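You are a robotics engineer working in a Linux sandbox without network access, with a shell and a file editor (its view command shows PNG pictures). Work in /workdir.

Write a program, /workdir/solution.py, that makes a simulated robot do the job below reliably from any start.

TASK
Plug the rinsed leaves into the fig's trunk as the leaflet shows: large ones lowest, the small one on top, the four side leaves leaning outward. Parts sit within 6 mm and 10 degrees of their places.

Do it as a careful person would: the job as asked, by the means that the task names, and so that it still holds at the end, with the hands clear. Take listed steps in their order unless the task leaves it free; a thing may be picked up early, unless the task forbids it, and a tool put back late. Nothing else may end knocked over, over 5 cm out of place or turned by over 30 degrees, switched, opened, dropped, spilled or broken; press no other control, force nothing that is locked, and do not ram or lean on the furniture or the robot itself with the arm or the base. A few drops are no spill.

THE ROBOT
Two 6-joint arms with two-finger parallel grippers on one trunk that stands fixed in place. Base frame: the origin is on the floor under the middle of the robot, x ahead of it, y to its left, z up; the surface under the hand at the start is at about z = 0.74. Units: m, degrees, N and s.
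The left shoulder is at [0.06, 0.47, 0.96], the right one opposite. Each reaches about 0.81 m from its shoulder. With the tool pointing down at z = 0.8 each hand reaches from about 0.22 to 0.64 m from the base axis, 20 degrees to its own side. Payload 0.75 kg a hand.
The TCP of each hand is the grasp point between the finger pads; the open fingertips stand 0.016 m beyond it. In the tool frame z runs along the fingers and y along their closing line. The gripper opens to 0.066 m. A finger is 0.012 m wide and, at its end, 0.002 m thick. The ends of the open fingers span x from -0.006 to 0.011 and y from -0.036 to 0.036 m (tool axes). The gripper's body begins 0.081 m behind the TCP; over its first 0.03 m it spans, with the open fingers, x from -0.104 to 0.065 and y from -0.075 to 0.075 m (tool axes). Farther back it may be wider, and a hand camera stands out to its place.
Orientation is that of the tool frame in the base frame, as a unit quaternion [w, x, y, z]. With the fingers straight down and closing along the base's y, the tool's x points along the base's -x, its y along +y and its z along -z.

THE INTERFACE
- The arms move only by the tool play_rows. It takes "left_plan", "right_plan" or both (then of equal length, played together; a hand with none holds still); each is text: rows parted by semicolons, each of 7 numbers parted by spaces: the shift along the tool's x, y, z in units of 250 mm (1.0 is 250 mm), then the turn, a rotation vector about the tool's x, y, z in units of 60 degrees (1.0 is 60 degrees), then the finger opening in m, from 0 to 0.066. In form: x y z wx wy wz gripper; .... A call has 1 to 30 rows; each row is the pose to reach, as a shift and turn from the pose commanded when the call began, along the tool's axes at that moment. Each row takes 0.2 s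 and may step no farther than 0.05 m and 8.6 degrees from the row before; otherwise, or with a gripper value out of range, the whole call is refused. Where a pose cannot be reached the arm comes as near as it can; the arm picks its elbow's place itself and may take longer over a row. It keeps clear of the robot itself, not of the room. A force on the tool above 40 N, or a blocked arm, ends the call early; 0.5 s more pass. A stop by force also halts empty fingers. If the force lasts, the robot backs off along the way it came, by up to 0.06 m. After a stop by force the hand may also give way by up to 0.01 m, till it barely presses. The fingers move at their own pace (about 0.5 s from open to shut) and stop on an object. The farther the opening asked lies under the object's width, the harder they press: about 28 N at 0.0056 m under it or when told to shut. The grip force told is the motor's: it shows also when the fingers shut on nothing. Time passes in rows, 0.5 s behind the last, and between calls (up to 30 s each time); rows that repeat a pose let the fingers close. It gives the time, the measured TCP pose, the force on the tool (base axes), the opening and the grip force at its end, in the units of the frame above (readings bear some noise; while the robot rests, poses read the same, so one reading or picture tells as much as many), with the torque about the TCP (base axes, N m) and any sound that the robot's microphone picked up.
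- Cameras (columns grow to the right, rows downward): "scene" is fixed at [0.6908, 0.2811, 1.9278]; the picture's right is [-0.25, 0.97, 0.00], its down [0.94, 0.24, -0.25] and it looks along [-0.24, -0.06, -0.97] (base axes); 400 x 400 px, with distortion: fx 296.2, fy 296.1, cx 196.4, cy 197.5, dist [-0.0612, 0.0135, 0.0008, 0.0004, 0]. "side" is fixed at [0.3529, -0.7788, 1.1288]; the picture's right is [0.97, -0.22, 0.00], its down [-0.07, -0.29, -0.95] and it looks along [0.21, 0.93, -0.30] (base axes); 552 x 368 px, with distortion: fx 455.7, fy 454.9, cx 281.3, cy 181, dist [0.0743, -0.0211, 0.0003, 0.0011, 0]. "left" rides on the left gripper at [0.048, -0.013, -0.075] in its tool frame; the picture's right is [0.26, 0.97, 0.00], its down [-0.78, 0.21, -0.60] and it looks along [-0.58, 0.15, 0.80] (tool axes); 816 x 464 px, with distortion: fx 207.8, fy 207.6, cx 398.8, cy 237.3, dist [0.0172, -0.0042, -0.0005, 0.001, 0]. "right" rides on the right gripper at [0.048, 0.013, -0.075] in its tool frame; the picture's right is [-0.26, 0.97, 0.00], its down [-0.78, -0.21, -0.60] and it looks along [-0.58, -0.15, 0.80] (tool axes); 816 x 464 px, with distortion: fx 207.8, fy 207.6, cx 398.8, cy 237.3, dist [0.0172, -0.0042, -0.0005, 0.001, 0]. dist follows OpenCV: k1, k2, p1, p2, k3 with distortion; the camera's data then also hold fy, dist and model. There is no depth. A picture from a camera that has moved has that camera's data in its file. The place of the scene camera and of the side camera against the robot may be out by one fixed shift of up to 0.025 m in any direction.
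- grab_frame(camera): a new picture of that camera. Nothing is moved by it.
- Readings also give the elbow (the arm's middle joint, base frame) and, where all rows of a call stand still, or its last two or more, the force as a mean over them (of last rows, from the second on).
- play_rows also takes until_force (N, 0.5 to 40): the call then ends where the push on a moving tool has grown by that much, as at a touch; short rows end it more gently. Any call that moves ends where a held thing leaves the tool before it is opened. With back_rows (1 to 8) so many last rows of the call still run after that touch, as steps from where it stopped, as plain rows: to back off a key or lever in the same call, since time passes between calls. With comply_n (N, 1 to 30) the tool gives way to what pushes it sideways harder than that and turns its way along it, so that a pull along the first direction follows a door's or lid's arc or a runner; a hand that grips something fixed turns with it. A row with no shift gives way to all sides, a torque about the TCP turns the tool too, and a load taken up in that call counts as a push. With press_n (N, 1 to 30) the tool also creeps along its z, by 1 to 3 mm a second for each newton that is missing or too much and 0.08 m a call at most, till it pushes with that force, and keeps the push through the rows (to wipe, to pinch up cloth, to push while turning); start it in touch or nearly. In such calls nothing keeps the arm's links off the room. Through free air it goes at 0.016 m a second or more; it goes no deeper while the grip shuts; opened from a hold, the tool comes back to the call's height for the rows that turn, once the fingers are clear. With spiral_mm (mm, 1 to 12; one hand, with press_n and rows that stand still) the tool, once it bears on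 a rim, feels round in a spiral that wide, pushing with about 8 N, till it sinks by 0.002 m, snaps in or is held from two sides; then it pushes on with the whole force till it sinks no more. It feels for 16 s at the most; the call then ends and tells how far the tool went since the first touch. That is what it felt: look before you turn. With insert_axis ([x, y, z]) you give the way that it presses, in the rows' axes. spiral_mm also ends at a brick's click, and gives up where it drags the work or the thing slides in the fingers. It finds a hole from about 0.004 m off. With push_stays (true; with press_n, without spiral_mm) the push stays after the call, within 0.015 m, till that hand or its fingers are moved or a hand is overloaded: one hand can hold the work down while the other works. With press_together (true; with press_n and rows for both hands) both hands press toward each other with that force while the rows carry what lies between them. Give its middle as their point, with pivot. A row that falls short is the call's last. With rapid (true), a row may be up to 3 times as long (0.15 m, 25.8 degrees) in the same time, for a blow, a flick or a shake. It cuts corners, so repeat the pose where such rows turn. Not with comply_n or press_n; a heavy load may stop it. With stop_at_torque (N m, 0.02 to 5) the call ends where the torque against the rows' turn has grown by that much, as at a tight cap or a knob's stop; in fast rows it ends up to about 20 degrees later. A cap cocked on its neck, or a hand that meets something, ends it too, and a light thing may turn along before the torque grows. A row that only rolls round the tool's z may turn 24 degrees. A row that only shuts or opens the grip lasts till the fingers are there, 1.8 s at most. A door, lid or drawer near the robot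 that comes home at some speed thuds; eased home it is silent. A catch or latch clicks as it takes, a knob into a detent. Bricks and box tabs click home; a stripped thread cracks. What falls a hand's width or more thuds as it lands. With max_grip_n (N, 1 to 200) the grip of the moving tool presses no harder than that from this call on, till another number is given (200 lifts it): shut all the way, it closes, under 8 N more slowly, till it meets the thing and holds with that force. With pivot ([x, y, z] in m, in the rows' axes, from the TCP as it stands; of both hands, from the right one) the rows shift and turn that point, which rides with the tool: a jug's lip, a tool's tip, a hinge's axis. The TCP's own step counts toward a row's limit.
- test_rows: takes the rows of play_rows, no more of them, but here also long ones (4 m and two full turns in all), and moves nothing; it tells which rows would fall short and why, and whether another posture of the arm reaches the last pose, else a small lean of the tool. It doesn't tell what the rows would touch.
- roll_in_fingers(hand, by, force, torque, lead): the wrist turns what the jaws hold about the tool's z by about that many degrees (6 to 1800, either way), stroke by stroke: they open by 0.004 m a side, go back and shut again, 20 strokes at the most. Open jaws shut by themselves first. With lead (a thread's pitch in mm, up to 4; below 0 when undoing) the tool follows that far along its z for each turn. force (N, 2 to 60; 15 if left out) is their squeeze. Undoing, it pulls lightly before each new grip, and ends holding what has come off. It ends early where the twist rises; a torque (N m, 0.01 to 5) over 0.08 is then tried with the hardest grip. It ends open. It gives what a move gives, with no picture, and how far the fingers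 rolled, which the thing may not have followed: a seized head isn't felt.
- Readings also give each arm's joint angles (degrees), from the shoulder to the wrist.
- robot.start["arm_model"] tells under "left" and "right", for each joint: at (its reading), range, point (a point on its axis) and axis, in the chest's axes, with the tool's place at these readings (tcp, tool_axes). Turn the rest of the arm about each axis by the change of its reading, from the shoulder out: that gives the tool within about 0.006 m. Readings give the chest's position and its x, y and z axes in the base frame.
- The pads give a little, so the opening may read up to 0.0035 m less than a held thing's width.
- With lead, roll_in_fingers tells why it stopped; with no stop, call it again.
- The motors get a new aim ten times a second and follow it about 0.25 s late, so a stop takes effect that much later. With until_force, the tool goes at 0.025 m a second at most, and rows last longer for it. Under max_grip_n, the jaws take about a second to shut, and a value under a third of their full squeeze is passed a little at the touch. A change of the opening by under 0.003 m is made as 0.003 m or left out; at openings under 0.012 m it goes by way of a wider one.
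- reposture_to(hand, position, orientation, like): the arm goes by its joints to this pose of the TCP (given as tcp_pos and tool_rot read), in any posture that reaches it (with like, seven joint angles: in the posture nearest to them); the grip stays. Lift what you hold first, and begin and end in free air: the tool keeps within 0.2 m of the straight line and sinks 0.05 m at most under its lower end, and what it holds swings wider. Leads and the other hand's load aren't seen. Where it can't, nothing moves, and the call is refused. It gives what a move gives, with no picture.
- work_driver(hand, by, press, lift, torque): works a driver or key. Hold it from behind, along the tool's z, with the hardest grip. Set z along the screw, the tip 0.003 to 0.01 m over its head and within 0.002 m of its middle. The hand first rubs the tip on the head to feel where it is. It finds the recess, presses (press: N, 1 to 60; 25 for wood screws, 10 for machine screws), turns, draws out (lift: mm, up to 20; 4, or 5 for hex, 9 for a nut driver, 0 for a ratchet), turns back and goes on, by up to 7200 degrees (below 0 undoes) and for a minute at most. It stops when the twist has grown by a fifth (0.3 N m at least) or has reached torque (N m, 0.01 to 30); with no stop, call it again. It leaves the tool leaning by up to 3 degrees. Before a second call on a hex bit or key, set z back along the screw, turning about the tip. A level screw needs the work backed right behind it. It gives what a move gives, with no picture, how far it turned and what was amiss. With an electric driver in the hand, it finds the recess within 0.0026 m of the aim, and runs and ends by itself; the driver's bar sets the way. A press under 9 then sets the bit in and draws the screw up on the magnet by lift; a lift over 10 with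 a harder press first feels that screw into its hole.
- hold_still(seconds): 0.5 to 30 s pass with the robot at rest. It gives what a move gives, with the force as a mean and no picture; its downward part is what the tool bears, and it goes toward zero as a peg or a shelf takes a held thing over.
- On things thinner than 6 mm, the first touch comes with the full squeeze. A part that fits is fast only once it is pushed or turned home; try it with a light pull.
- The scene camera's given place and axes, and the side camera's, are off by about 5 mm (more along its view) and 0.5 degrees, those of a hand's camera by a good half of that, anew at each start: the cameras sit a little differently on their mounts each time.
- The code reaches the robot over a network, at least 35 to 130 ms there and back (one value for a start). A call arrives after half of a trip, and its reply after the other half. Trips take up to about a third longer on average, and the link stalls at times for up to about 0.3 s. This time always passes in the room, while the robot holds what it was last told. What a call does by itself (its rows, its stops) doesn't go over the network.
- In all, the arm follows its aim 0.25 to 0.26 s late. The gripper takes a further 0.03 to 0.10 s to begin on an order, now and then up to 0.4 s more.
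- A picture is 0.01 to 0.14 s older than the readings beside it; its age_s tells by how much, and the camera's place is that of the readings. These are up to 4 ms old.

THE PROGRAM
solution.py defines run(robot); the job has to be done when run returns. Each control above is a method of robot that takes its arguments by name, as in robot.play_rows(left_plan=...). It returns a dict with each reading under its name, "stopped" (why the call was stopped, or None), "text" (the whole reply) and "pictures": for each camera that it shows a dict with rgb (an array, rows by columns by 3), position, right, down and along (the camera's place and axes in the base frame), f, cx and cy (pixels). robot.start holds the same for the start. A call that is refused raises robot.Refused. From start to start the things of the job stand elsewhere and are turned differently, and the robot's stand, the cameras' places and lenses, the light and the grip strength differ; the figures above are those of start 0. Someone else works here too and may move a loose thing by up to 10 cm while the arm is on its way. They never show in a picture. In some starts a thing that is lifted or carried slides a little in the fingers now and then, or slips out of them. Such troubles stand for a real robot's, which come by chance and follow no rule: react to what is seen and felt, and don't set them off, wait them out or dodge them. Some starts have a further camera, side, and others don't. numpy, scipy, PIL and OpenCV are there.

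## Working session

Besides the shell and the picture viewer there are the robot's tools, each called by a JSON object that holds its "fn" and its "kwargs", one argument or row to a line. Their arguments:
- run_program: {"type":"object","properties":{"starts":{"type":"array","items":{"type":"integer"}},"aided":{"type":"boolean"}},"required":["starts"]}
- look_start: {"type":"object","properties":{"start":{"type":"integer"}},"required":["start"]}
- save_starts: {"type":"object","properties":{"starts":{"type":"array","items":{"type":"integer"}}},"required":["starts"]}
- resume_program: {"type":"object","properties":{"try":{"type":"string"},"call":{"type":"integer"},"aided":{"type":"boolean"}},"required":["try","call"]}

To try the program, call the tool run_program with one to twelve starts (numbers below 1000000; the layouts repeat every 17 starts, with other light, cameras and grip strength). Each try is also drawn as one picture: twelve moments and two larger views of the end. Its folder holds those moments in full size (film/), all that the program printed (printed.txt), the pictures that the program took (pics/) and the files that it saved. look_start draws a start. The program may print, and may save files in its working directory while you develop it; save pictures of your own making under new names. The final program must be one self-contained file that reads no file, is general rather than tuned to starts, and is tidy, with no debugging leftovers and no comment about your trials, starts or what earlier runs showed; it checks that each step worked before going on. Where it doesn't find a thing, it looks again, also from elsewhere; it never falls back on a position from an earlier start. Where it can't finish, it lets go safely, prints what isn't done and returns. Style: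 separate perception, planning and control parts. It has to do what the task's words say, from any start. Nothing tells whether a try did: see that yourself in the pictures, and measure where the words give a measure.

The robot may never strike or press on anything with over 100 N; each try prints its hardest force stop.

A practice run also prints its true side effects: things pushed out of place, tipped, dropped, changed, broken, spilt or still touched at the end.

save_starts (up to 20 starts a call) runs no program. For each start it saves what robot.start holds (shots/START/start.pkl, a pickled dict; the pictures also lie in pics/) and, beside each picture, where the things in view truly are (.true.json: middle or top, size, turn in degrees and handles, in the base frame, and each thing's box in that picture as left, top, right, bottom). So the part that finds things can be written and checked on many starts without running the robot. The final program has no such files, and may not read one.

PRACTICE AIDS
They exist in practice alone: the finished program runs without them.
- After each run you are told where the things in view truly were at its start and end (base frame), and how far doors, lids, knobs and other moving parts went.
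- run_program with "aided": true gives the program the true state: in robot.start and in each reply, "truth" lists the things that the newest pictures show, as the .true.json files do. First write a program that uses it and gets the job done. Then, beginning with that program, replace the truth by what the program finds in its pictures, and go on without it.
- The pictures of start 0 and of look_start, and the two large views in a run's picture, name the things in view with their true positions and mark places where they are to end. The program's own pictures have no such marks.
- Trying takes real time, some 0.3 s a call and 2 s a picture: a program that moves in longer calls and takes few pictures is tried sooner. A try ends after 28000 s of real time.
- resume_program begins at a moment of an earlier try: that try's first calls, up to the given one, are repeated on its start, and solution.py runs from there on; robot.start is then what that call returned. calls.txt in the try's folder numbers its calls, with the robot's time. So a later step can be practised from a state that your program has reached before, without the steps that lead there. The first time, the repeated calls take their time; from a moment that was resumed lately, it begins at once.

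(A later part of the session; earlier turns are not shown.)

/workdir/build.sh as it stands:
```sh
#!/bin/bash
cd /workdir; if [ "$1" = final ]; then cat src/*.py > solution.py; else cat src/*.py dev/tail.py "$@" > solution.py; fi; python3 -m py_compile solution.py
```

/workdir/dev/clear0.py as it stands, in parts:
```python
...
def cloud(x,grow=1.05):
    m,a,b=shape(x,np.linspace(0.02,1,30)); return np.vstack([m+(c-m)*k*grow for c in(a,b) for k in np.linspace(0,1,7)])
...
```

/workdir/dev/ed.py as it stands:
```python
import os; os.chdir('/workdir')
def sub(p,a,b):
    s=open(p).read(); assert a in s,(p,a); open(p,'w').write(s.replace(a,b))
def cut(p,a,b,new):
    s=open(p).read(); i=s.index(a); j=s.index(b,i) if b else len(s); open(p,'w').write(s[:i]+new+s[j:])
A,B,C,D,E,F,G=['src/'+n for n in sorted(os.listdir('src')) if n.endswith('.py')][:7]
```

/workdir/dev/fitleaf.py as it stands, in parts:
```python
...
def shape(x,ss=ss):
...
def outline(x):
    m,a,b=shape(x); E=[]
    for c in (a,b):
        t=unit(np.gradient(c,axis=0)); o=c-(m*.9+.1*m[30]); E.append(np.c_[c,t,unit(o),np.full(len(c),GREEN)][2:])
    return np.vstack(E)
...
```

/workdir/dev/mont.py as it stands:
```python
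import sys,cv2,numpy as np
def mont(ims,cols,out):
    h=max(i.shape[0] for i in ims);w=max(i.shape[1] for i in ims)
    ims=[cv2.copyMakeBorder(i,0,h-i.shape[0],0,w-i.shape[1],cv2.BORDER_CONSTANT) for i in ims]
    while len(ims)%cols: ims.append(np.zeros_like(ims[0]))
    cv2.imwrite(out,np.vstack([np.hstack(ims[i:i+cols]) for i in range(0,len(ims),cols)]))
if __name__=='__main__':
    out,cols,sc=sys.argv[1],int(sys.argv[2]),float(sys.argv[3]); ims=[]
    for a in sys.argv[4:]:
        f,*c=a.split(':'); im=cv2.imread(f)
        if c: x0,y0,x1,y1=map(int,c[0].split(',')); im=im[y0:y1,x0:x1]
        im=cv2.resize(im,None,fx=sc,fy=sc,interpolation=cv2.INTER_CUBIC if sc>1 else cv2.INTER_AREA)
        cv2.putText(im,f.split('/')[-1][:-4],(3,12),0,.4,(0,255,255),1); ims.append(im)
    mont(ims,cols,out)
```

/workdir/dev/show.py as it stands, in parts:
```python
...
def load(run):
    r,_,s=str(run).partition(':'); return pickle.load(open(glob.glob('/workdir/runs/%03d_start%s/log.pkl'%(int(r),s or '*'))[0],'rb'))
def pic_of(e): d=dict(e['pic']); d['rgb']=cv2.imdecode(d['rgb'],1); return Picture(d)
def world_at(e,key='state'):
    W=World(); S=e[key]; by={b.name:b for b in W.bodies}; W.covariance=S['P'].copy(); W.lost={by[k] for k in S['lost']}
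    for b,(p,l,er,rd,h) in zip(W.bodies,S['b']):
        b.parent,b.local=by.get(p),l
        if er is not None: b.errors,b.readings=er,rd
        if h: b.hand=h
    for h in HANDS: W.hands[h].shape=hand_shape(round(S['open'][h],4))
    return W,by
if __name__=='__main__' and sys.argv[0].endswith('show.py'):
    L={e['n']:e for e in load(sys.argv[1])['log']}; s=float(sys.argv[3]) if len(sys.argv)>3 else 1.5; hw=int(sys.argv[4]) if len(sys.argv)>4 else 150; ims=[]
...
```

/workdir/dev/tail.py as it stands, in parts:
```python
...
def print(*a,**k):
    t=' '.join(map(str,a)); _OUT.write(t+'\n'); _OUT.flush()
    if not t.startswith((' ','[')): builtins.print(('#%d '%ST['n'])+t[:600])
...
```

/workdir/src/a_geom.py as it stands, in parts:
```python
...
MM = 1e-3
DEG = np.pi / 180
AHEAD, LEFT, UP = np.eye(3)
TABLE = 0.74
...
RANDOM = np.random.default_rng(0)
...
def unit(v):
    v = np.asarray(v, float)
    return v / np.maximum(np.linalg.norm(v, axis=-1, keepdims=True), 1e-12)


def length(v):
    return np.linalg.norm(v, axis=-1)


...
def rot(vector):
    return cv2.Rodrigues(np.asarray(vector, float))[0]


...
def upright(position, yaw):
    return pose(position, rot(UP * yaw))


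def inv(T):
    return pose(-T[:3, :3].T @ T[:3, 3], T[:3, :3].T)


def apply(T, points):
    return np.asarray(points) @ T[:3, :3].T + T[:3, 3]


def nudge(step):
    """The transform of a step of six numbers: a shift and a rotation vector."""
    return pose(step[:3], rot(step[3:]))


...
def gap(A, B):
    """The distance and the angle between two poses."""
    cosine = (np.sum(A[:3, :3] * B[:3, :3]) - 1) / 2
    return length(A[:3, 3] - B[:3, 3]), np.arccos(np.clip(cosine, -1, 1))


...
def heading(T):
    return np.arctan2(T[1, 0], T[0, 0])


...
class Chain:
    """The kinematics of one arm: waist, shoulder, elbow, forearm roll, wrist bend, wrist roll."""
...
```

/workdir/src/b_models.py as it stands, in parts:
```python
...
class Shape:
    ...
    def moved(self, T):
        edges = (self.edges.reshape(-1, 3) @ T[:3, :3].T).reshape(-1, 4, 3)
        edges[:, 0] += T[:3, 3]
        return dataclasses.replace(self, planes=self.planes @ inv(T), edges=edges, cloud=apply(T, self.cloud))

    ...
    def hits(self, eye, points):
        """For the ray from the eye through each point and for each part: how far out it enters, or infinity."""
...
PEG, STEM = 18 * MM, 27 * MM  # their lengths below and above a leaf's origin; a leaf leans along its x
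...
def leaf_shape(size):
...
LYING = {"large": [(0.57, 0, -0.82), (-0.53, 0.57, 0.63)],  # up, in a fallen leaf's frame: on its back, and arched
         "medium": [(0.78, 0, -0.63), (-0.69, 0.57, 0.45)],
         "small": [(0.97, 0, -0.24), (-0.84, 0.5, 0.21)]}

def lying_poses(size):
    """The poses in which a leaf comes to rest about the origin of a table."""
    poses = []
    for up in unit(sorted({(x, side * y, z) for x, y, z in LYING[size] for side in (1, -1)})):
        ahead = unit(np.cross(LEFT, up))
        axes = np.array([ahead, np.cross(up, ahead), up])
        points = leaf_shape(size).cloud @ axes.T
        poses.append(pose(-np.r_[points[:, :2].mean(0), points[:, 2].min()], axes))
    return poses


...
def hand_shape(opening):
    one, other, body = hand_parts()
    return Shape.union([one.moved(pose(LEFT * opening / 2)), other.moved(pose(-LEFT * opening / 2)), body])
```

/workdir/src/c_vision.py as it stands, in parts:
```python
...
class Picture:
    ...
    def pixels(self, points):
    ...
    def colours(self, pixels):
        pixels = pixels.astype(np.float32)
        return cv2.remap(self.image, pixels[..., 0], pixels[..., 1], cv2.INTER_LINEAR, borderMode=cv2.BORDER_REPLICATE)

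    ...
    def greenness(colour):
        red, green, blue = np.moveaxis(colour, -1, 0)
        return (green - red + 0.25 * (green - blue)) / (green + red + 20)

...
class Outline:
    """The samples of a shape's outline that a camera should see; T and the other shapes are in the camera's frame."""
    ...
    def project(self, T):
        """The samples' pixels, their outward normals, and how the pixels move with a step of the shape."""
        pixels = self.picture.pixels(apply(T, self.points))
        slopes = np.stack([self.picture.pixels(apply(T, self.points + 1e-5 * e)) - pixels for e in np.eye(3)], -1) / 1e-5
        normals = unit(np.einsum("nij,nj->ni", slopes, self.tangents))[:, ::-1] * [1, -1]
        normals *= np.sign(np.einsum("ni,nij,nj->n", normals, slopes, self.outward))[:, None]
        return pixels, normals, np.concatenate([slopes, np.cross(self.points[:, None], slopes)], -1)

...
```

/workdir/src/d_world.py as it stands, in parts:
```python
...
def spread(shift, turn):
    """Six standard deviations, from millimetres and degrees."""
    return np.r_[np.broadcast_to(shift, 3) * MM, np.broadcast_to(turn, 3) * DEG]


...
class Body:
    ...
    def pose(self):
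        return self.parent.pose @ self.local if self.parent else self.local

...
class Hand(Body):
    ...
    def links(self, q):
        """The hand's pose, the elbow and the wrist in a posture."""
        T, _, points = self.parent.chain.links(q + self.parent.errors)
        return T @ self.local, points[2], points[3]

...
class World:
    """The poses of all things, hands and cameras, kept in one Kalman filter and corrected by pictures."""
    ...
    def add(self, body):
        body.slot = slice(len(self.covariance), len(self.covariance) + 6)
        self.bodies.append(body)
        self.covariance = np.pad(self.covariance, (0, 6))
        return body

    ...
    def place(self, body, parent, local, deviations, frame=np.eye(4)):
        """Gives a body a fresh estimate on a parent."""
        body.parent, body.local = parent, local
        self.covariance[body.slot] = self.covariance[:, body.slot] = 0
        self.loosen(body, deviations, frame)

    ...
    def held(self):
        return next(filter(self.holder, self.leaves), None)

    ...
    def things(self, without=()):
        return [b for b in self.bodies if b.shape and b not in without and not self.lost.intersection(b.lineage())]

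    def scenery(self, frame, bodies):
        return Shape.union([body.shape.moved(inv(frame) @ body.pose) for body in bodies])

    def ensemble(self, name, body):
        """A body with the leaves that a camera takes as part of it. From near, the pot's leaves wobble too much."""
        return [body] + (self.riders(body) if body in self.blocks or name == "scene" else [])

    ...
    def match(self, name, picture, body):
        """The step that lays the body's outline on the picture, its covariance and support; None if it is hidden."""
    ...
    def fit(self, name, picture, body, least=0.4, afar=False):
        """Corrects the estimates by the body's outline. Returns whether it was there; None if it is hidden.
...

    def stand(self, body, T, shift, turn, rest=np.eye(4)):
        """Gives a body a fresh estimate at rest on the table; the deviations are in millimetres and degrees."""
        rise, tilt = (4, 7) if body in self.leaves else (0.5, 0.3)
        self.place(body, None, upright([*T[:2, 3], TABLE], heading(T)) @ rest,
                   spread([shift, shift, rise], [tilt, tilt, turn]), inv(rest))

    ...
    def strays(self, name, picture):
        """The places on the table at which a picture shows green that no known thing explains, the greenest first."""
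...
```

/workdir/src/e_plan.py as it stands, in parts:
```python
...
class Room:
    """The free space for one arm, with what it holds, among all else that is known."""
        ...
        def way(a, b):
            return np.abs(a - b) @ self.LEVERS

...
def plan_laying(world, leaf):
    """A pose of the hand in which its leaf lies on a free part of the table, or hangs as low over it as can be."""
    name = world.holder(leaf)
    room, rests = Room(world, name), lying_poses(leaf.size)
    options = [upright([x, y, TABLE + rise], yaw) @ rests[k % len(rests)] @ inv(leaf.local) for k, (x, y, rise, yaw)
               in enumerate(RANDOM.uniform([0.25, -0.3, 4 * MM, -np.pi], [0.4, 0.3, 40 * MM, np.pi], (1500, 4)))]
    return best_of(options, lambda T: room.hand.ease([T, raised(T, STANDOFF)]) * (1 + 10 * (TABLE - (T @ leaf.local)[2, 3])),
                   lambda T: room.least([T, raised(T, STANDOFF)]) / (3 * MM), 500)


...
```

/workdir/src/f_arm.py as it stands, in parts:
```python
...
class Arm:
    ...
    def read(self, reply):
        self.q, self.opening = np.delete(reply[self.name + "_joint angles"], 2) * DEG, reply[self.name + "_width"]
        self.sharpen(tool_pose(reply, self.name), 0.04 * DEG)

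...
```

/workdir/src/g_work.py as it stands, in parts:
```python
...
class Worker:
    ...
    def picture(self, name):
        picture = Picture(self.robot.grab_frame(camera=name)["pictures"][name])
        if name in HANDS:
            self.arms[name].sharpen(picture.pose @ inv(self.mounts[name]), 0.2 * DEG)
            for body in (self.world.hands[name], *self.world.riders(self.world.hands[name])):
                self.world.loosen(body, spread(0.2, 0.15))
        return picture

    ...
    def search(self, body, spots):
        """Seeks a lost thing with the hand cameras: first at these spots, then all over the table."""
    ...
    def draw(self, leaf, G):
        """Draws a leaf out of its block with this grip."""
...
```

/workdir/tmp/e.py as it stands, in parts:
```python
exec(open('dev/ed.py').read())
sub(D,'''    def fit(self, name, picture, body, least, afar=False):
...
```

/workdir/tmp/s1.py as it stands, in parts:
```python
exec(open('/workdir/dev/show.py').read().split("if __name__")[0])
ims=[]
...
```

View /workdir/tmp/a.png

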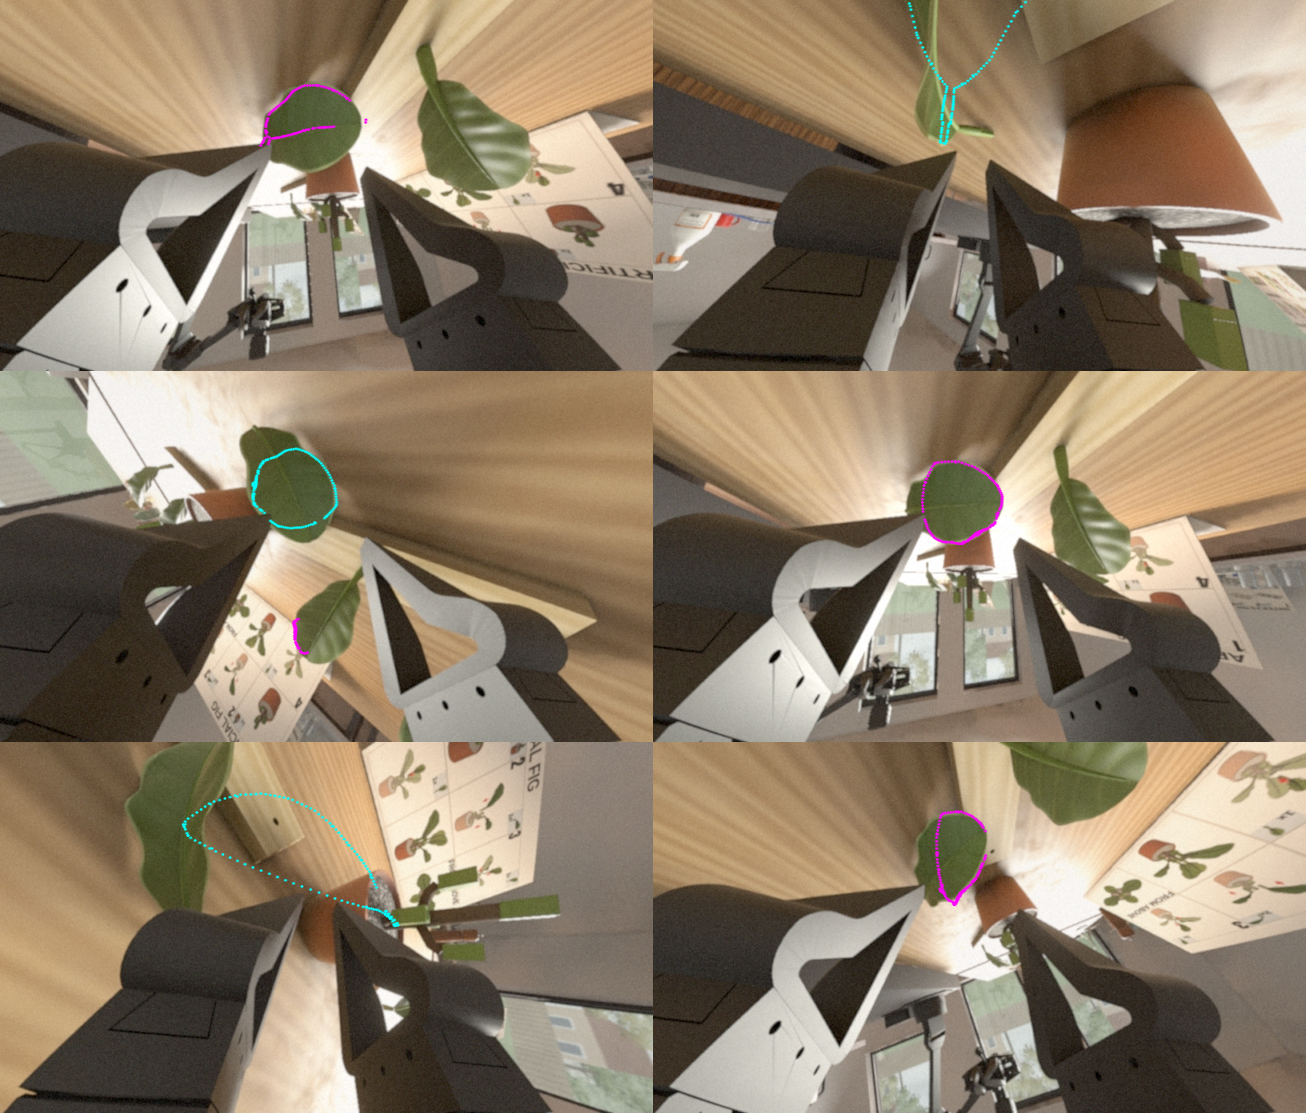

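```bash
cd /workdir && cat > tmp/d1.py <<'EOF'
exec(open('/workdir/dev/show.py').read().split("if __name__")[0])
names=[b.name for b in World().bodies]; EV=[]
for f in sorted(glob.glob('runs/02[6-9]_*/log.pkl')+glob.glob('runs/03*/log.pkl')):
    log=pickle.load(open(f,'rb'))['log']
    for i,e in enumerate(log):
        lost=[n for n in e['state']['lost'] if 'leaf' in n]
        if e['name']=='scene' and not e['fits'] and lost:
            views=[]; nm=None; ref=None; j=i+1
            while j<len(log) and log[j]['name']!='scene':
                v=log[j]; nm=nm or next((x[0] for x in v['fits']),None)
                if nm in v['state']['lost'] or nm is None: views.append(v)
                elif v['state']['b'][names.index(nm)][0] is None:
                    if 'after' in v and v['fits'][0][1]: last=(v['after']['b'][names.index(nm)][1],v['fits'][0][2][1])
                else: ref=last if v['fits'][0][1] and v['fits'][0][2][1]>.6 else None; break
                j+=1
            if nm in lost: EV.append(dict(run=f[5:16],scene=e,views=views,name=nm,ref=ref,nlost=len(lost)))
pickle.dump(EV,open('tmp/ev.pkl','wb'))
print(len(EV),sum(e['ref'] is not None for e in EV),sum(e['nlost']==1 for e in EV))
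ims=[]
for k,e in enumerate(EV):
    W,by=world_at(e['scene']); pic=pic_of(e['scene']); W.limit=.8; st=W.strays('scene',pic)
    c=e['ref'][0][:3,3] if e['ref'] else st[0] if st else np.array([.4,0,.74])
    if e['ref']: c=apply(e['ref'][0],by[e['name']].shape.cloud.mean(0))
    u=pic.pixels(apply(inv(W.cameras['scene'].pose),c)); x,y=np.clip(u,34,pic.size-35)
    im=draw(pic,[],(x-34,y-34,x+34,y+34),2,.8)[:136,:136]; cv2.putText(im,'%d%s%s'%(k,e['name'][0],'' if e['ref'] else '?'),(2,12),0,.45,(0,255,255),1); ims.append(im)
mont(ims[:90],10,'tmp/a.png')
EOF
python3 tmp/d1.py
```

```text
133 38 128
```

View /workdir/tmp/a.png

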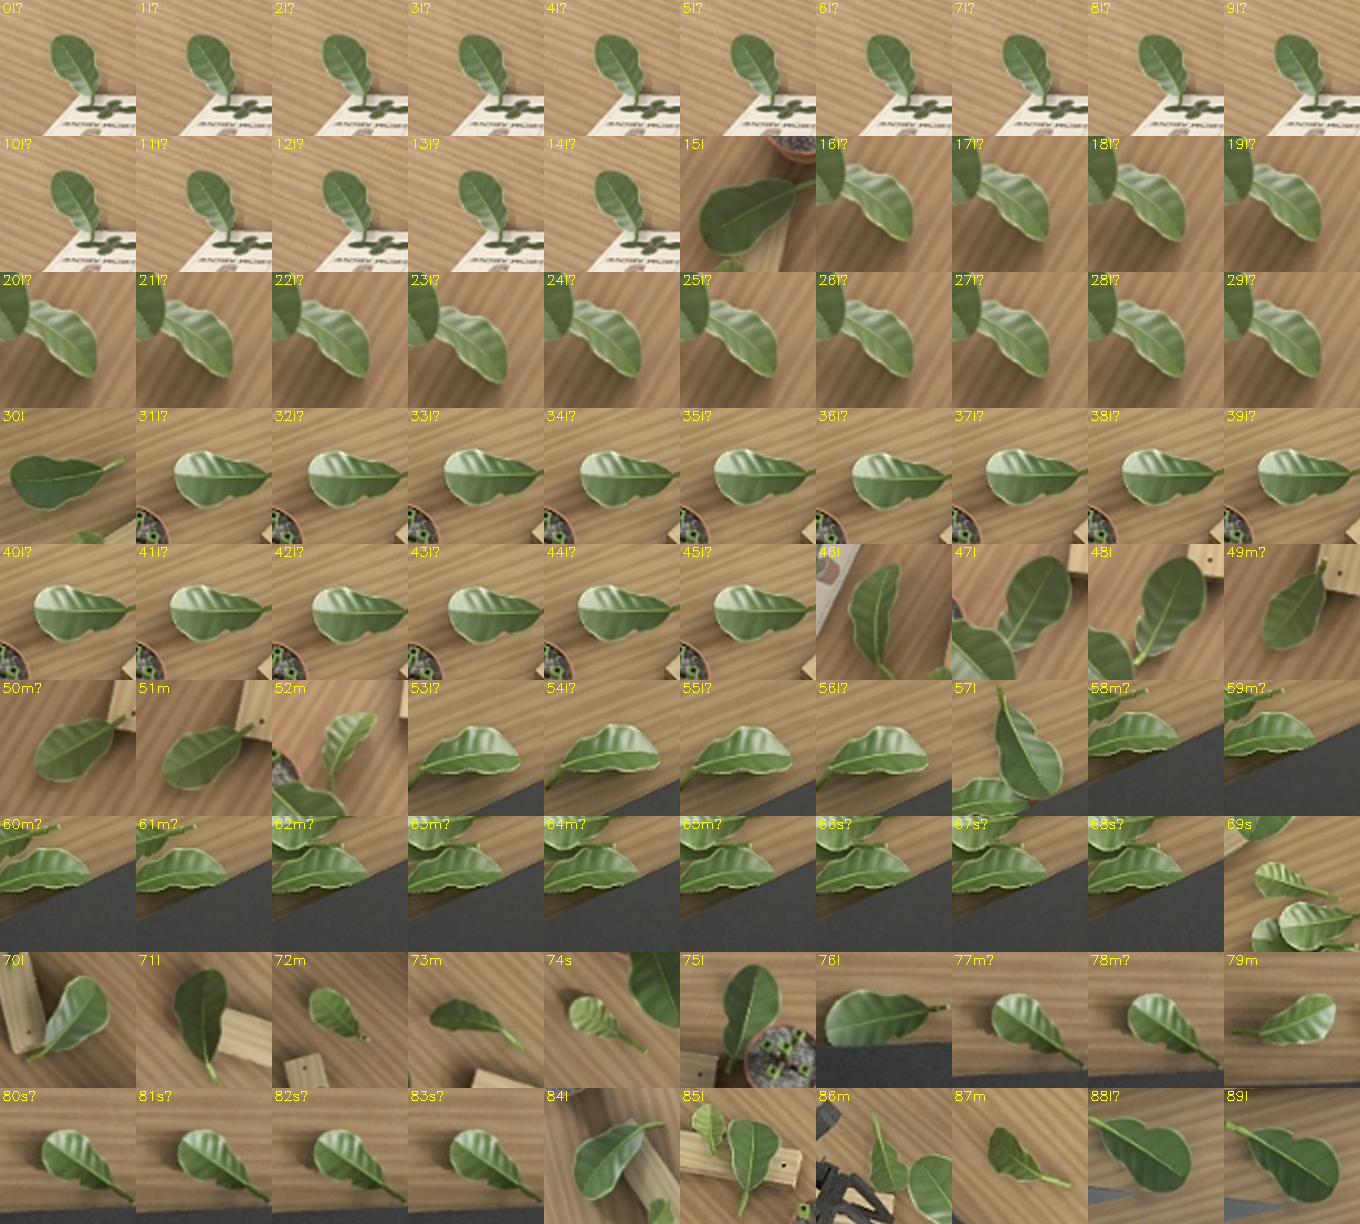

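```bash
cd /workdir && cp -r src tmp/src_031a && python3 - <<'EOF'
exec(open('dev/ed.py').read())
cut(B,'def lying_poses(size):','SEATS = ','''def lying_poses(size, count, tilt=0.0):
    """Random poses in which a leaf comes to rest about the origin of a table; tilted, it leans on something."""
    ups, poses = unit(sorted({(x, side * y, z) for x, y, z in LYING[size] for side in (1, -1)})), []
    for up in unit(ups[np.arange(count) % len(ups)] + RANDOM.normal(size=(count, 3)) * tilt):
        ahead = unit(np.cross(LEFT, up))
        axes = rot(UP * RANDOM.uniform(-np.pi, np.pi)) @ [ahead, np.cross(up, ahead), up]
        points = leaf_shape(size).cloud @ axes.T
        poses.append(pose(-np.r_[points[:, :2].mean(0), points[:, 2].min()], axes))
    return poses


''')
sub(E,'''    room, rests = Room(world, name), lying_poses(leaf.size)
    options = [upright([x, y, TABLE + rise], yaw) @ rests[k % len(rests)] @ inv(leaf.local) for k, (x, y, rise, yaw)
               in enumerate(RANDOM.uniform([0.25, -0.3, 4 * MM, -np.pi], [0.4, 0.3, 40 * MM, np.pi], (1500, 4)))]
''','''    room = Room(world, name)
    options = [pose(RANDOM.uniform([0.3, -0.3, TABLE + 4 * MM], [0.45, 0.3, TABLE + 40 * MM])) @ T @ inv(leaf.local)
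               for T in lying_poses(leaf.size, 1500)]
''')
cut(D,'    def stand(self, body, T, shift',None,'''    def stand(self, body, T, shift, turn):
        """Gives a body a fresh estimate at rest on the table; the deviations are in millimetres and degrees."""
        if body in self.leaves:
            self.place(body, None, T, spread([shift, shift, 7], turn), inv(T) @ pose(apply(T, body.shape.cloud.mean(0))))
        else:
            self.place(body, None, upright([*T[:2, 3], TABLE], heading(T)), spread([shift, shift, 0.5], [0.3, 0.3, turn]))

    def greenery(self, name, picture):
        """A grid of points just over the table, and at which of them a picture shows green that no known thing explains."""
        view = self.cameras[name].pose
        points = np.mgrid[0.1:self.limit + 0.05:5 * MM, -0.55:0.55:5 * MM, 0:1][..., 0].T + UP * (TABLE + 15 * MM)
        seen = apply(inv(view), points)
        pixels = picture.pixels(seen)
        green = np.all((pixels > 0) & (pixels < picture.size), -1) & (seen[..., 2] > 50 * MM)
        green &= picture.greenness(picture.colours(pixels)) > 0.015
        green[green] = np.isinf(self.scenery(view, self.things()).hits(np.zeros(3), seen[green]).min(1))
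        return points, green

    def strays(self, name, picture):
        """The places at which a fallen leaf may lie, the greenest first."""
        points, green = self.greenery(name, picture)
        density = cv2.GaussianBlur(green.astype(float), (0, 0), 3)
        peaks = (density == cv2.dilate(density, np.ones((15, 15)))) & (density > 0.15)
        return list(points[peaks][np.argsort(-density[peaks])])

    def guesses(self, name, picture, body, centre, reach):
        """The few poses on the table about a centre that best lay a body's outline on a picture."""
        view, shape = inv(self.cameras[name].pose), self.scenery(body.pose, self.ensemble(name, body))
        centre, leaf = np.r_[centre[:2], TABLE], body in self.leaves
        pitch = max(2 * length(apply(view, centre)) / picture.focal[0], 4 * MM * leaf)
        grid = np.mgrid[-reach[0]:reach[0]:pitch, -reach[1]:reach[1]:pitch, 0:1].reshape(3, -1).T
        rests = lying_poses(body.size, 600, 12 * DEG) if leaf else [upright([0, 0, 0], yaw * DEG) for yaw in range(0, 360, 10)]
        scored, kept = [], []
        for T in (pose(centre) @ rest for rest in rests):
            if (outline := Outline(picture, view @ T, shape, most=60)).count >= 15:
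                seen = apply(view @ T, outline.points) + (grid @ view[:3, :3].T)[:, None]
                scores = outline.scores(seen, outline.project(view @ T)[1], 2.5) - 0.1 * length(grid)
                scored += [(scores[k], pose(grid[k]) @ T) for k in np.argsort(-scores)[:12]]
        for _, T in sorted(scored, key=lambda entry: -entry[0]):
            if len(kept) < (14 if leaf else 8) and not any(np.less(gap(T, t), (25 * MM, 25 * DEG)).all() for t in kept):
                kept.append(T)
        return kept

    def seek(self, name, picture, body, centre, reach, hints=()):
        """Searches the table about a centre for a body that may be turned any way. Returns whether it was found."""
        def merit(T):
            self.stand(body, T, 12, 10)
            step, _, support = self.match(name, picture, body) or (np.zeros(6), None, 0)
            eye, T = self.cameras[name].pose[:3, 3], body.pose @ nudge(step)
            cover = np.isfinite(body.shape.moved(T).hits(eye, green).min(1)).mean() if len(green) else 0
            return support + 0.5 * cover, T

        self.lost.add(body)
        last, green = body.pose, []
        if body in self.leaves:
            points, green = self.greenery(name, picture)
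            green = points[green & (length(points - centre) < 70 * MM)]
        if checked := [merit(T) for T in [*hints, *self.guesses(name, picture, body, centre, reach)]]:
            self.stand(body, max(checked, key=lambda entry: entry[0])[1], 25, 10)
            if self.fit(name, picture, body, 0.62 if body in self.leaves else 0.52):
                self.lost.discard(body)
                return True
        self.place(body, None, last, spread(50, 30))
        return False
''')
EOF
./build.sh; cat > tmp/d2.py <<'EOF'
exec(open('/workdir/dev/show.py').read().split("if __name__")[0])
EV=pickle.load(open('tmp/ev.pkl','rb')); part=int(sys.argv[1]); ims=[]
def err(leaf,T): P=np.array([[0,0,-PEG],[0,0,STEM],leaf.shape.cloud[np.argmax(leaf.shape.cloud[:,0])]]); return '%3.0f mm %3.0f deg'%(length(apply(leaf.pose,P)-apply(T,P)).max()*1e3,gap(leaf.pose,T)[1]/DEG)
for k,e in [(k,e) for k,e in enumerate(EV) if e['ref']][part::2]:
    W,by=world_at(e['scene']); pic=pic_of(e['scene']); W.limit=.8; leaf=by[e['name']]; ref=e['ref'][0]; mid=apply(ref,leaf.shape.cloud.mean(0))
    st=W.strays('scene',pic); t=time.time(); s='%d %s ref%.2f '%(k,e['name'][0],e['ref'][1]); hints=[]
    if st:
        i=np.argmin([length((p-mid)[:2]) for p in st]); r=W.seek('scene',pic,leaf,st[i],[.04,.04]); m=W.match('scene',pic,leaf) if r else None
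        s+='| stray %d/%d %s %.2f %s %.0fs'%(i,len(st),r,m[2] if m else 0,err(leaf,ref),time.time()-t); hints=[leaf.pose] if r else []
    v=e['views'][-1]; W,by=world_at(v); pic=pic_of(v); W.limit=.8; leaf=by[e['name']]; st=W.strays(v['name'],pic); t=time.time()
    if st:
        i=np.argmin([length((p-mid)[:2]) for p in st]); r=W.seek(v['name'],pic,leaf,st[i],[.04,.04],hints); m=W.match(v['name'],pic,leaf) if r else None
        s+=' | hand %d/%d %s %.2f %s %.0fs'%(i,len(st),r,m[2] if m else 0,err(leaf,ref),time.time()-t)
    print(s,flush=True)
EOF
export OMP_NUM_THREADS=1 OPENBLAS_NUM_THREADS=1; python3 tmp/d2.py 0 > tmp/o0 2>&1 & python3 tmp/d2.py 1 > tmp/o1 2>&1; wait; sort -n tmp/o0 tmp/o1
```

```text
15 l ref0.84 | stray 0/6 True 0.81  18 mm  10 deg 2s | hand 0/3 True 0.93  15 mm   6 deg 4s
30 l ref0.95 | stray 0/11 True 0.90  20 mm   3 deg 2s | hand 0/6 True 0.90  11 mm   1 deg 4s
46 l ref0.88 | stray 0/4 True 0.94  12 mm   4 deg 2s | hand 1/6 True 0.95  31 mm   5 deg 4s
47 l ref0.83 | stray 0/4 True 0.92  31 mm  16 deg 2s | hand 0/7 True 0.84   9 mm   2 deg 4s
48 l ref0.83 | stray 0/3 True 0.85  13 mm   3 deg 2s | hand 0/7 True 0.93   4 mm   1 deg 4s
51 m ref0.84 | stray 0/3 True 0.87  16 mm   5 deg 2s | hand 0/6 True 0.95  32 mm   4 deg 3s
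52 m ref0.86 | stray 0/4 True 0.91   5 mm   3 deg 2s | hand 0/4 True 0.80   3 mm   3 deg 4s
57 l ref0.89 | stray 1/10 True 0.86  11 mm   5 deg 2s | hand 1/2 True 0.79  14 mm  11 deg 4s
69 s ref0.97 | stray 1/9 True 0.91  19 mm  12 deg 2s | hand 1/3 True 0.90  11 mm   4 deg 3s
70 l ref0.93 | stray 0/4 True 0.90  10 mm   5 deg 2s | hand 0/2 True 0.93  12 mm   4 deg 4s
71 l ref0.92 | stray 0/4 True 0.81  18 mm   5 deg 2s | hand 0/17 True 0.96   3 mm   1 deg 3s
72 m ref0.87 | stray 0/4 True 0.85  43 mm  22 deg 2s | hand 0/1 True 0.88   2 mm   1 deg 3s
73 m ref0.90 | stray 0/6 True 0.90  25 mm   9 deg 2s | hand 0/1 True 0.83   7 mm   3 deg 3s
74 s ref0.96 | stray 0/4 True 0.95  46 mm 160 deg 2s | hand 0/1 True 0.98  13 mm   5 deg 3s
75 l ref0.90 | stray 0/17 True 0.76  18 mm   9 deg 2s | hand 0/16 True 0.89  12 mm   3 deg 4s
76 l ref0.83 | stray 0/14 True 0.68   8 mm   1 deg 2s | hand 1/6 True 0.76   8 mm   1 deg 4s
79 m ref0.85 | stray 1/14 True 0.87  50 mm 127 deg 2s | hand 0/4 True 0.98   5 mm   1 deg 3s
84 l ref0.91 | stray 2/16 True 0.87  12 mm   4 deg 2s | hand 0/4 True 0.93   7 mm   1 deg 4s
85 l ref0.99 | stray 3/4 True 0.93  11 mm   7 deg 2s | hand 0/2 True 0.91   9 mm   5 deg 3s
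86 m ref0.93 | stray 0/4 True 0.86   6 mm   6 deg 2s | hand 0/1 True 0.96   4 mm   2 deg 3s
87 m ref0.83 | stray 0/4 True 0.87  10 mm   4 deg 2s | hand 0/1 True 0.94   1 mm   0 deg 3s
89 l ref0.92 | stray 1/14 True 0.94  12 mm   1 deg 2s | hand 5/16 True 0.82   3 mm   1 deg 3s
90 l ref0.89 | stray 1/11 True 0.88  11 mm   1 deg 2s | hand 0/6 True 0.86   5 mm   3 deg 3s
91 m ref0.84 | stray 4/13 True 0.92   8 mm   3 deg 2s | hand 0/3 True 0.90  10 mm   7 deg 3s
92 m ref0.89 | stray 3/13 True 0.86  15 mm   4 deg 2s | hand 0/1 True 0.92  10 mm   3 deg 3s
93 m ref0.88 | stray 4/14 True 0.91  14 mm   5 deg 2s | hand 0/4 True 0.92   4 mm   3 deg 3s
94 s ref0.94 | stray 9/13 True 0.92  23 mm  10 deg 2s | hand 0/1 True 0.81   2 mm   1 deg 3s
95 l ref0.96 | stray 0/7 True 0.90  15 mm   5 deg 2s | hand 0/8 True 0.86   7 mm   1 deg 4s
97 l ref0.83 | stray 0/4 True 0.92  17 mm  10 deg 2s | hand 3/6 True 0.89  11 mm   3 deg 3s
98 m ref0.96 | stray 0/11 True 0.90  29 mm  18 deg 2s | hand 0/4 True 0.81   6 mm   1 deg 3s
99 m ref0.95 | stray 0/7 True 0.90   5 mm   4 deg 2s | hand 0/3 True 0.91   6 mm   2 deg 3s
105 l ref0.91 | stray 0/5 True 0.85  50 mm 128 deg 2s | hand 1/5 True 0.93   7 mm   2 deg 4s
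112 m ref0.90 | stray 0/8 True 0.87  22 mm   7 deg 2s | hand 0/4 True 0.96   8 mm   3 deg 3s
115 l ref0.89 | stray 0/5 True 0.90  27 mm   8 deg 3s | hand 0/3 True 0.82  15 mm   4 deg 4s
121 m ref0.84 | stray 0/6 True 0.93  20 mm   2 deg 2s | hand 0/2 True 0.81   3 mm   2 deg 4s
130 l ref0.76 | stray 0/4 True 0.97  12 mm   5 deg 2s | hand 1/6 True 0.89  11 mm   2 deg 4s
131 m ref0.92 | stray 0/4 True 0.85  35 mm 138 deg 1s | hand 0/6 True 0.84   5 mm   1 deg 3s
132 m ref0.83 | stray 5/6 True 0.94  28 mm 155 deg 2s | hand 0/4 True 0.93   5 mm   1 deg 3s
```

```bash
cd /workdir && cat > tmp/b1.py <<'EOF'
exec(open('/workdir/dev/off.py').read())
import re
for f in sorted(glob.glob('runs/02[6-9]_*/trace.txt')):
    last=None
    for l in open(f):
        m=re.search(r'(left|right) hand out of reach.*?\((.*?)\)',l) if '!!' in l else None
        if not m: continue
        h=m[1]; q=np.array(eval(re.search(h+r'_joint angles: (\[.*?\])',l)[1])); w=float(re.search(h+r'_width: ([\d.]+)',l)[1])
        T,ax,pts=Chain(h).links(np.delete(q,2)*DEG); c=apply(T,hand_shape(round(w,3)).cloud); low=c[c[:,2]<.838]
        if last is not None and length(T[:3,3]-last)<.01: continue
        last=T[:3,3]; k=np.argmin(np.hypot(c[:,0],c[:,1]))
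        print(f[5:16],h[0],'tcp',np.round(T[:3,3],3).tolist(),'z',T[:3,2],'x',T[:3,0],'wrist',np.round(pts[3],3).tolist(),'lowx',low[np.argmin(low[:,0])].round(3).tolist() if len(low) else None,'axis',c[k].round(3).tolist(),m[2][6:90])
EOF
python3 tmp/b1.py
```

```text
027_start35 l tcp [0.476, 0.258, 0.787] z [-0.15 -0.01 -0.99] x [ 0.35  0.94 -0.06] wrist [0.507, 0.26, 0.984] lowx [0.442, 0.252, 0.831] axis [0.434, 0.171, 0.904]  joint 4 at its end (1 is at the shoulder
027_start36 l tcp [0.24, 0.099, 0.774] z [-0.03 -0.68 -0.74] x [-0.33  0.7  -0.63] wrist [0.246, 0.234, 0.921] lowx [0.165, 0.145, 0.834] axis [0.176, 0.121, 0.852]  the arm would meet the robot's body; short by 0.005 m and 0.0 degrees
027_start38 l tcp [0.196, -0.071, 0.759] z [-0.53 -0.31 -0.79] x [-0.54 -0.6   0.59] wrist [0.301, -0.01, 0.917] lowx [0.174, -0.073, 0.754] axis [0.174, -0.006, 0.84]  the arm would meet the robot's body; short by 0.008 m and 0.0 degrees
027_start38 l tcp [0.207, -0.074, 0.785] z [-0.53 -0.33 -0.78] x [-0.53 -0.59  0.61] wrist [0.312, -0.007, 0.942] lowx [0.173, -0.061, 0.783] axis [0.178, -0.041, 0.819]  the arm would meet the robot's body; short by 0.005 m and 0.0 degrees
029_start46 l tcp [0.197, 0.012, 0.838] z [-0.42  0.01 -0.91] x [ 0.41  0.89 -0.19] wrist [0.281, 0.011, 1.02] lowx [0.18, 0.016, 0.837] axis [0.159, 0.028, 0.936] : the arm would meet the robot's body; short by 0.014 m and 1.0 degrees
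029_start46 l tcp [0.198, 0.009, 0.786] z [-0.41  0.12 -0.91] x [ 0.4   0.91 -0.06] wrist [0.279, -0.014, 0.967] lowx [0.176, 0.001, 0.829] axis [0.158, 0.011, 0.885]  the arm would meet the robot's body; short by 0.011 m and 2.0 degrees
029_start46 l tcp [0.194, -0.012, 0.805] z [-0.39  0.04 -0.92] x [ 0.4   0.91 -0.13] wrist [0.272, -0.019, 0.989] lowx [0.173, -0.014, 0.836] axis [0.152, -0.001, 0.902]  the arm would meet the robot's body; short by 0.012 m and 2.0 degrees
029_start47 r tcp [0.224, 0.05, 0.754] z [-0.36  0.31 -0.88] x [-0.65  0.59  0.48] wrist [0.297, -0.011, 0.93] lowx [0.188, -0.016, 0.829] axis [0.188, -0.016, 0.829]  the arm would meet the robot's body; short by 0.004 m and 0.0 degrees
029_start47 r tcp [0.226, -0.061, 0.813] z [-0.04  0.67 -0.74] x [ 0.09 -0.74 -0.67] wrist [0.235, -0.194, 0.962] lowx [0.194, -0.092, 0.837] axis [0.153, -0.102, 0.879]  the arm would meet the robot's body; short by 0.004 m and 1.0 degrees
029_start47 l tcp [0.206, 0.06, 0.792] z [-0.18 -0.03 -0.98] x [ 0.77 -0.63 -0.12] wrist [0.242, 0.066, 0.988] lowx [0.175, 0.047, 0.837] axis [0.158, 0.016, 0.876]  the arm would meet the robot's body; short by 0.01 m and 1.0 degrees
```

```bash
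cd /workdir && cat > tmp/b2.py <<'EOF'
exec(open('/workdir/dev/show.py').read().split("if __name__")[0])
names=[b.name for b in World().bodies]; out=[]
for f in sorted(glob.glob('runs/030_*/log.pkl')):
    last=None
    log=pickle.load(open(f,'rb'))['log']
    for a,e in zip(log,log[1:]):
        if a['name']=='left' and e['name']=='right' and any('hand' in x[0] for x in e['fits']):
            W,by=world_at(e); l=W.held()
            if l and (last is None or length(l.pose[:3,3]-last)>.015):
                last=l.pose[:3,3]; c=apply(l.pose,l.shape.cloud.mean(0)); out.append([*c,length((c-W.pot.pose[:3,3])[:2]),W.pot.pose[0,3]])
out=np.array(out); np.set_printoptions(precision=3); print(len(out)); print(np.percentile(out,[5,25,50,75,95],axis=0))
EOF
python3 tmp/b2.py; cat tmp/t4.py | head -50
```

```text
113
[[ 0.259 -0.118  0.872  0.085  0.423]
 [ 0.289 -0.039  0.895  0.144  0.438]
 [ 0.316 -0.002  0.939  0.175  0.455]
 [ 0.345  0.053  0.986  0.216  0.538]
 [ 0.392  0.105  1.053  0.269  0.547]]
import os; os.environ['OMP_NUM_THREADS']=os.environ['OPENBLAS_NUM_THREADS']='1'
exec(open('/workdir/dev/off.py').read())
ap=lambda G:(round(bearing(G[:3,2])/DEG),round(-np.arcsin(G[2,2])/DEG))
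def job(n):
    W=world_of(n); t=time.time(); home=W.pot.pose; o=['%d home %s %d'%(n,home[:2,3],round(wrap(2*heading(home))/2/DEG))]
    def move(ls):
        H=pot_holds(W); m,T=plan_workplace(W,ls,home,H)
        if m>0:
            m2,(_,h,G)=plan_carrying(W,H,T); o.append('\n   [%d] -> %.2f %s %d %s %s %.2f t%.0f|'%(len(ls),m,((T-home)[:2,3]*1e3).round(),round(wrap(heading(T)-heading(home))/DEG),h[0],ap(G),m2,time.time()-t))
        else: o.append('\n   [%d] NO PLACE'%len(ls))
        return m,T
    for k,l in enumerate(W.leaves):
        if workability(W,W.leaves[k:],W.pot.pose)<.4:
            for c in (5,4):
                m,T=move(W.leaves[k:c])
                if m>.5: break
            if m>0: W.pot.local=T
        T=W.pot.pose; m0,seats=plan_seats(W,[x for x in W.leaves[k:] if x.size==l.size],T); m,opt=plan_plugging(W,l,seats[:1],T,away=[])
        if not opt: o.append('FAIL'); break
        o.append('%s%s %.2f %s|'%(l.size[0],l.hand[0],m,ap(opt[2]))); W.place(l,W.pot,opt[1],spread(1,1))
    for _ in range(4):
        d,a=astray(W.pot.pose,home)
        if d<.035 and a<18*DEG: break
        p=a<15*DEG and plan_push(W,home)
        if p: W.pot.local=pose(p[2])@W.pot.pose; o.append('push %s %s pitch %d left %.0f t%.0f'%(p[0],(p[2][:2]*1e3).round(),ap(p[1])[1],astray(W.pot.pose,home)[0]*1e3,time.time()-t))
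        else:
            m,T=move([])
            if m>0: W.pot.local=T
    return ' '.join(o)
import multiprocessing as mp
for r in mp.Pool(2).imap(job,map(int,sys.argv[1:])): print(r,flush=True)
```

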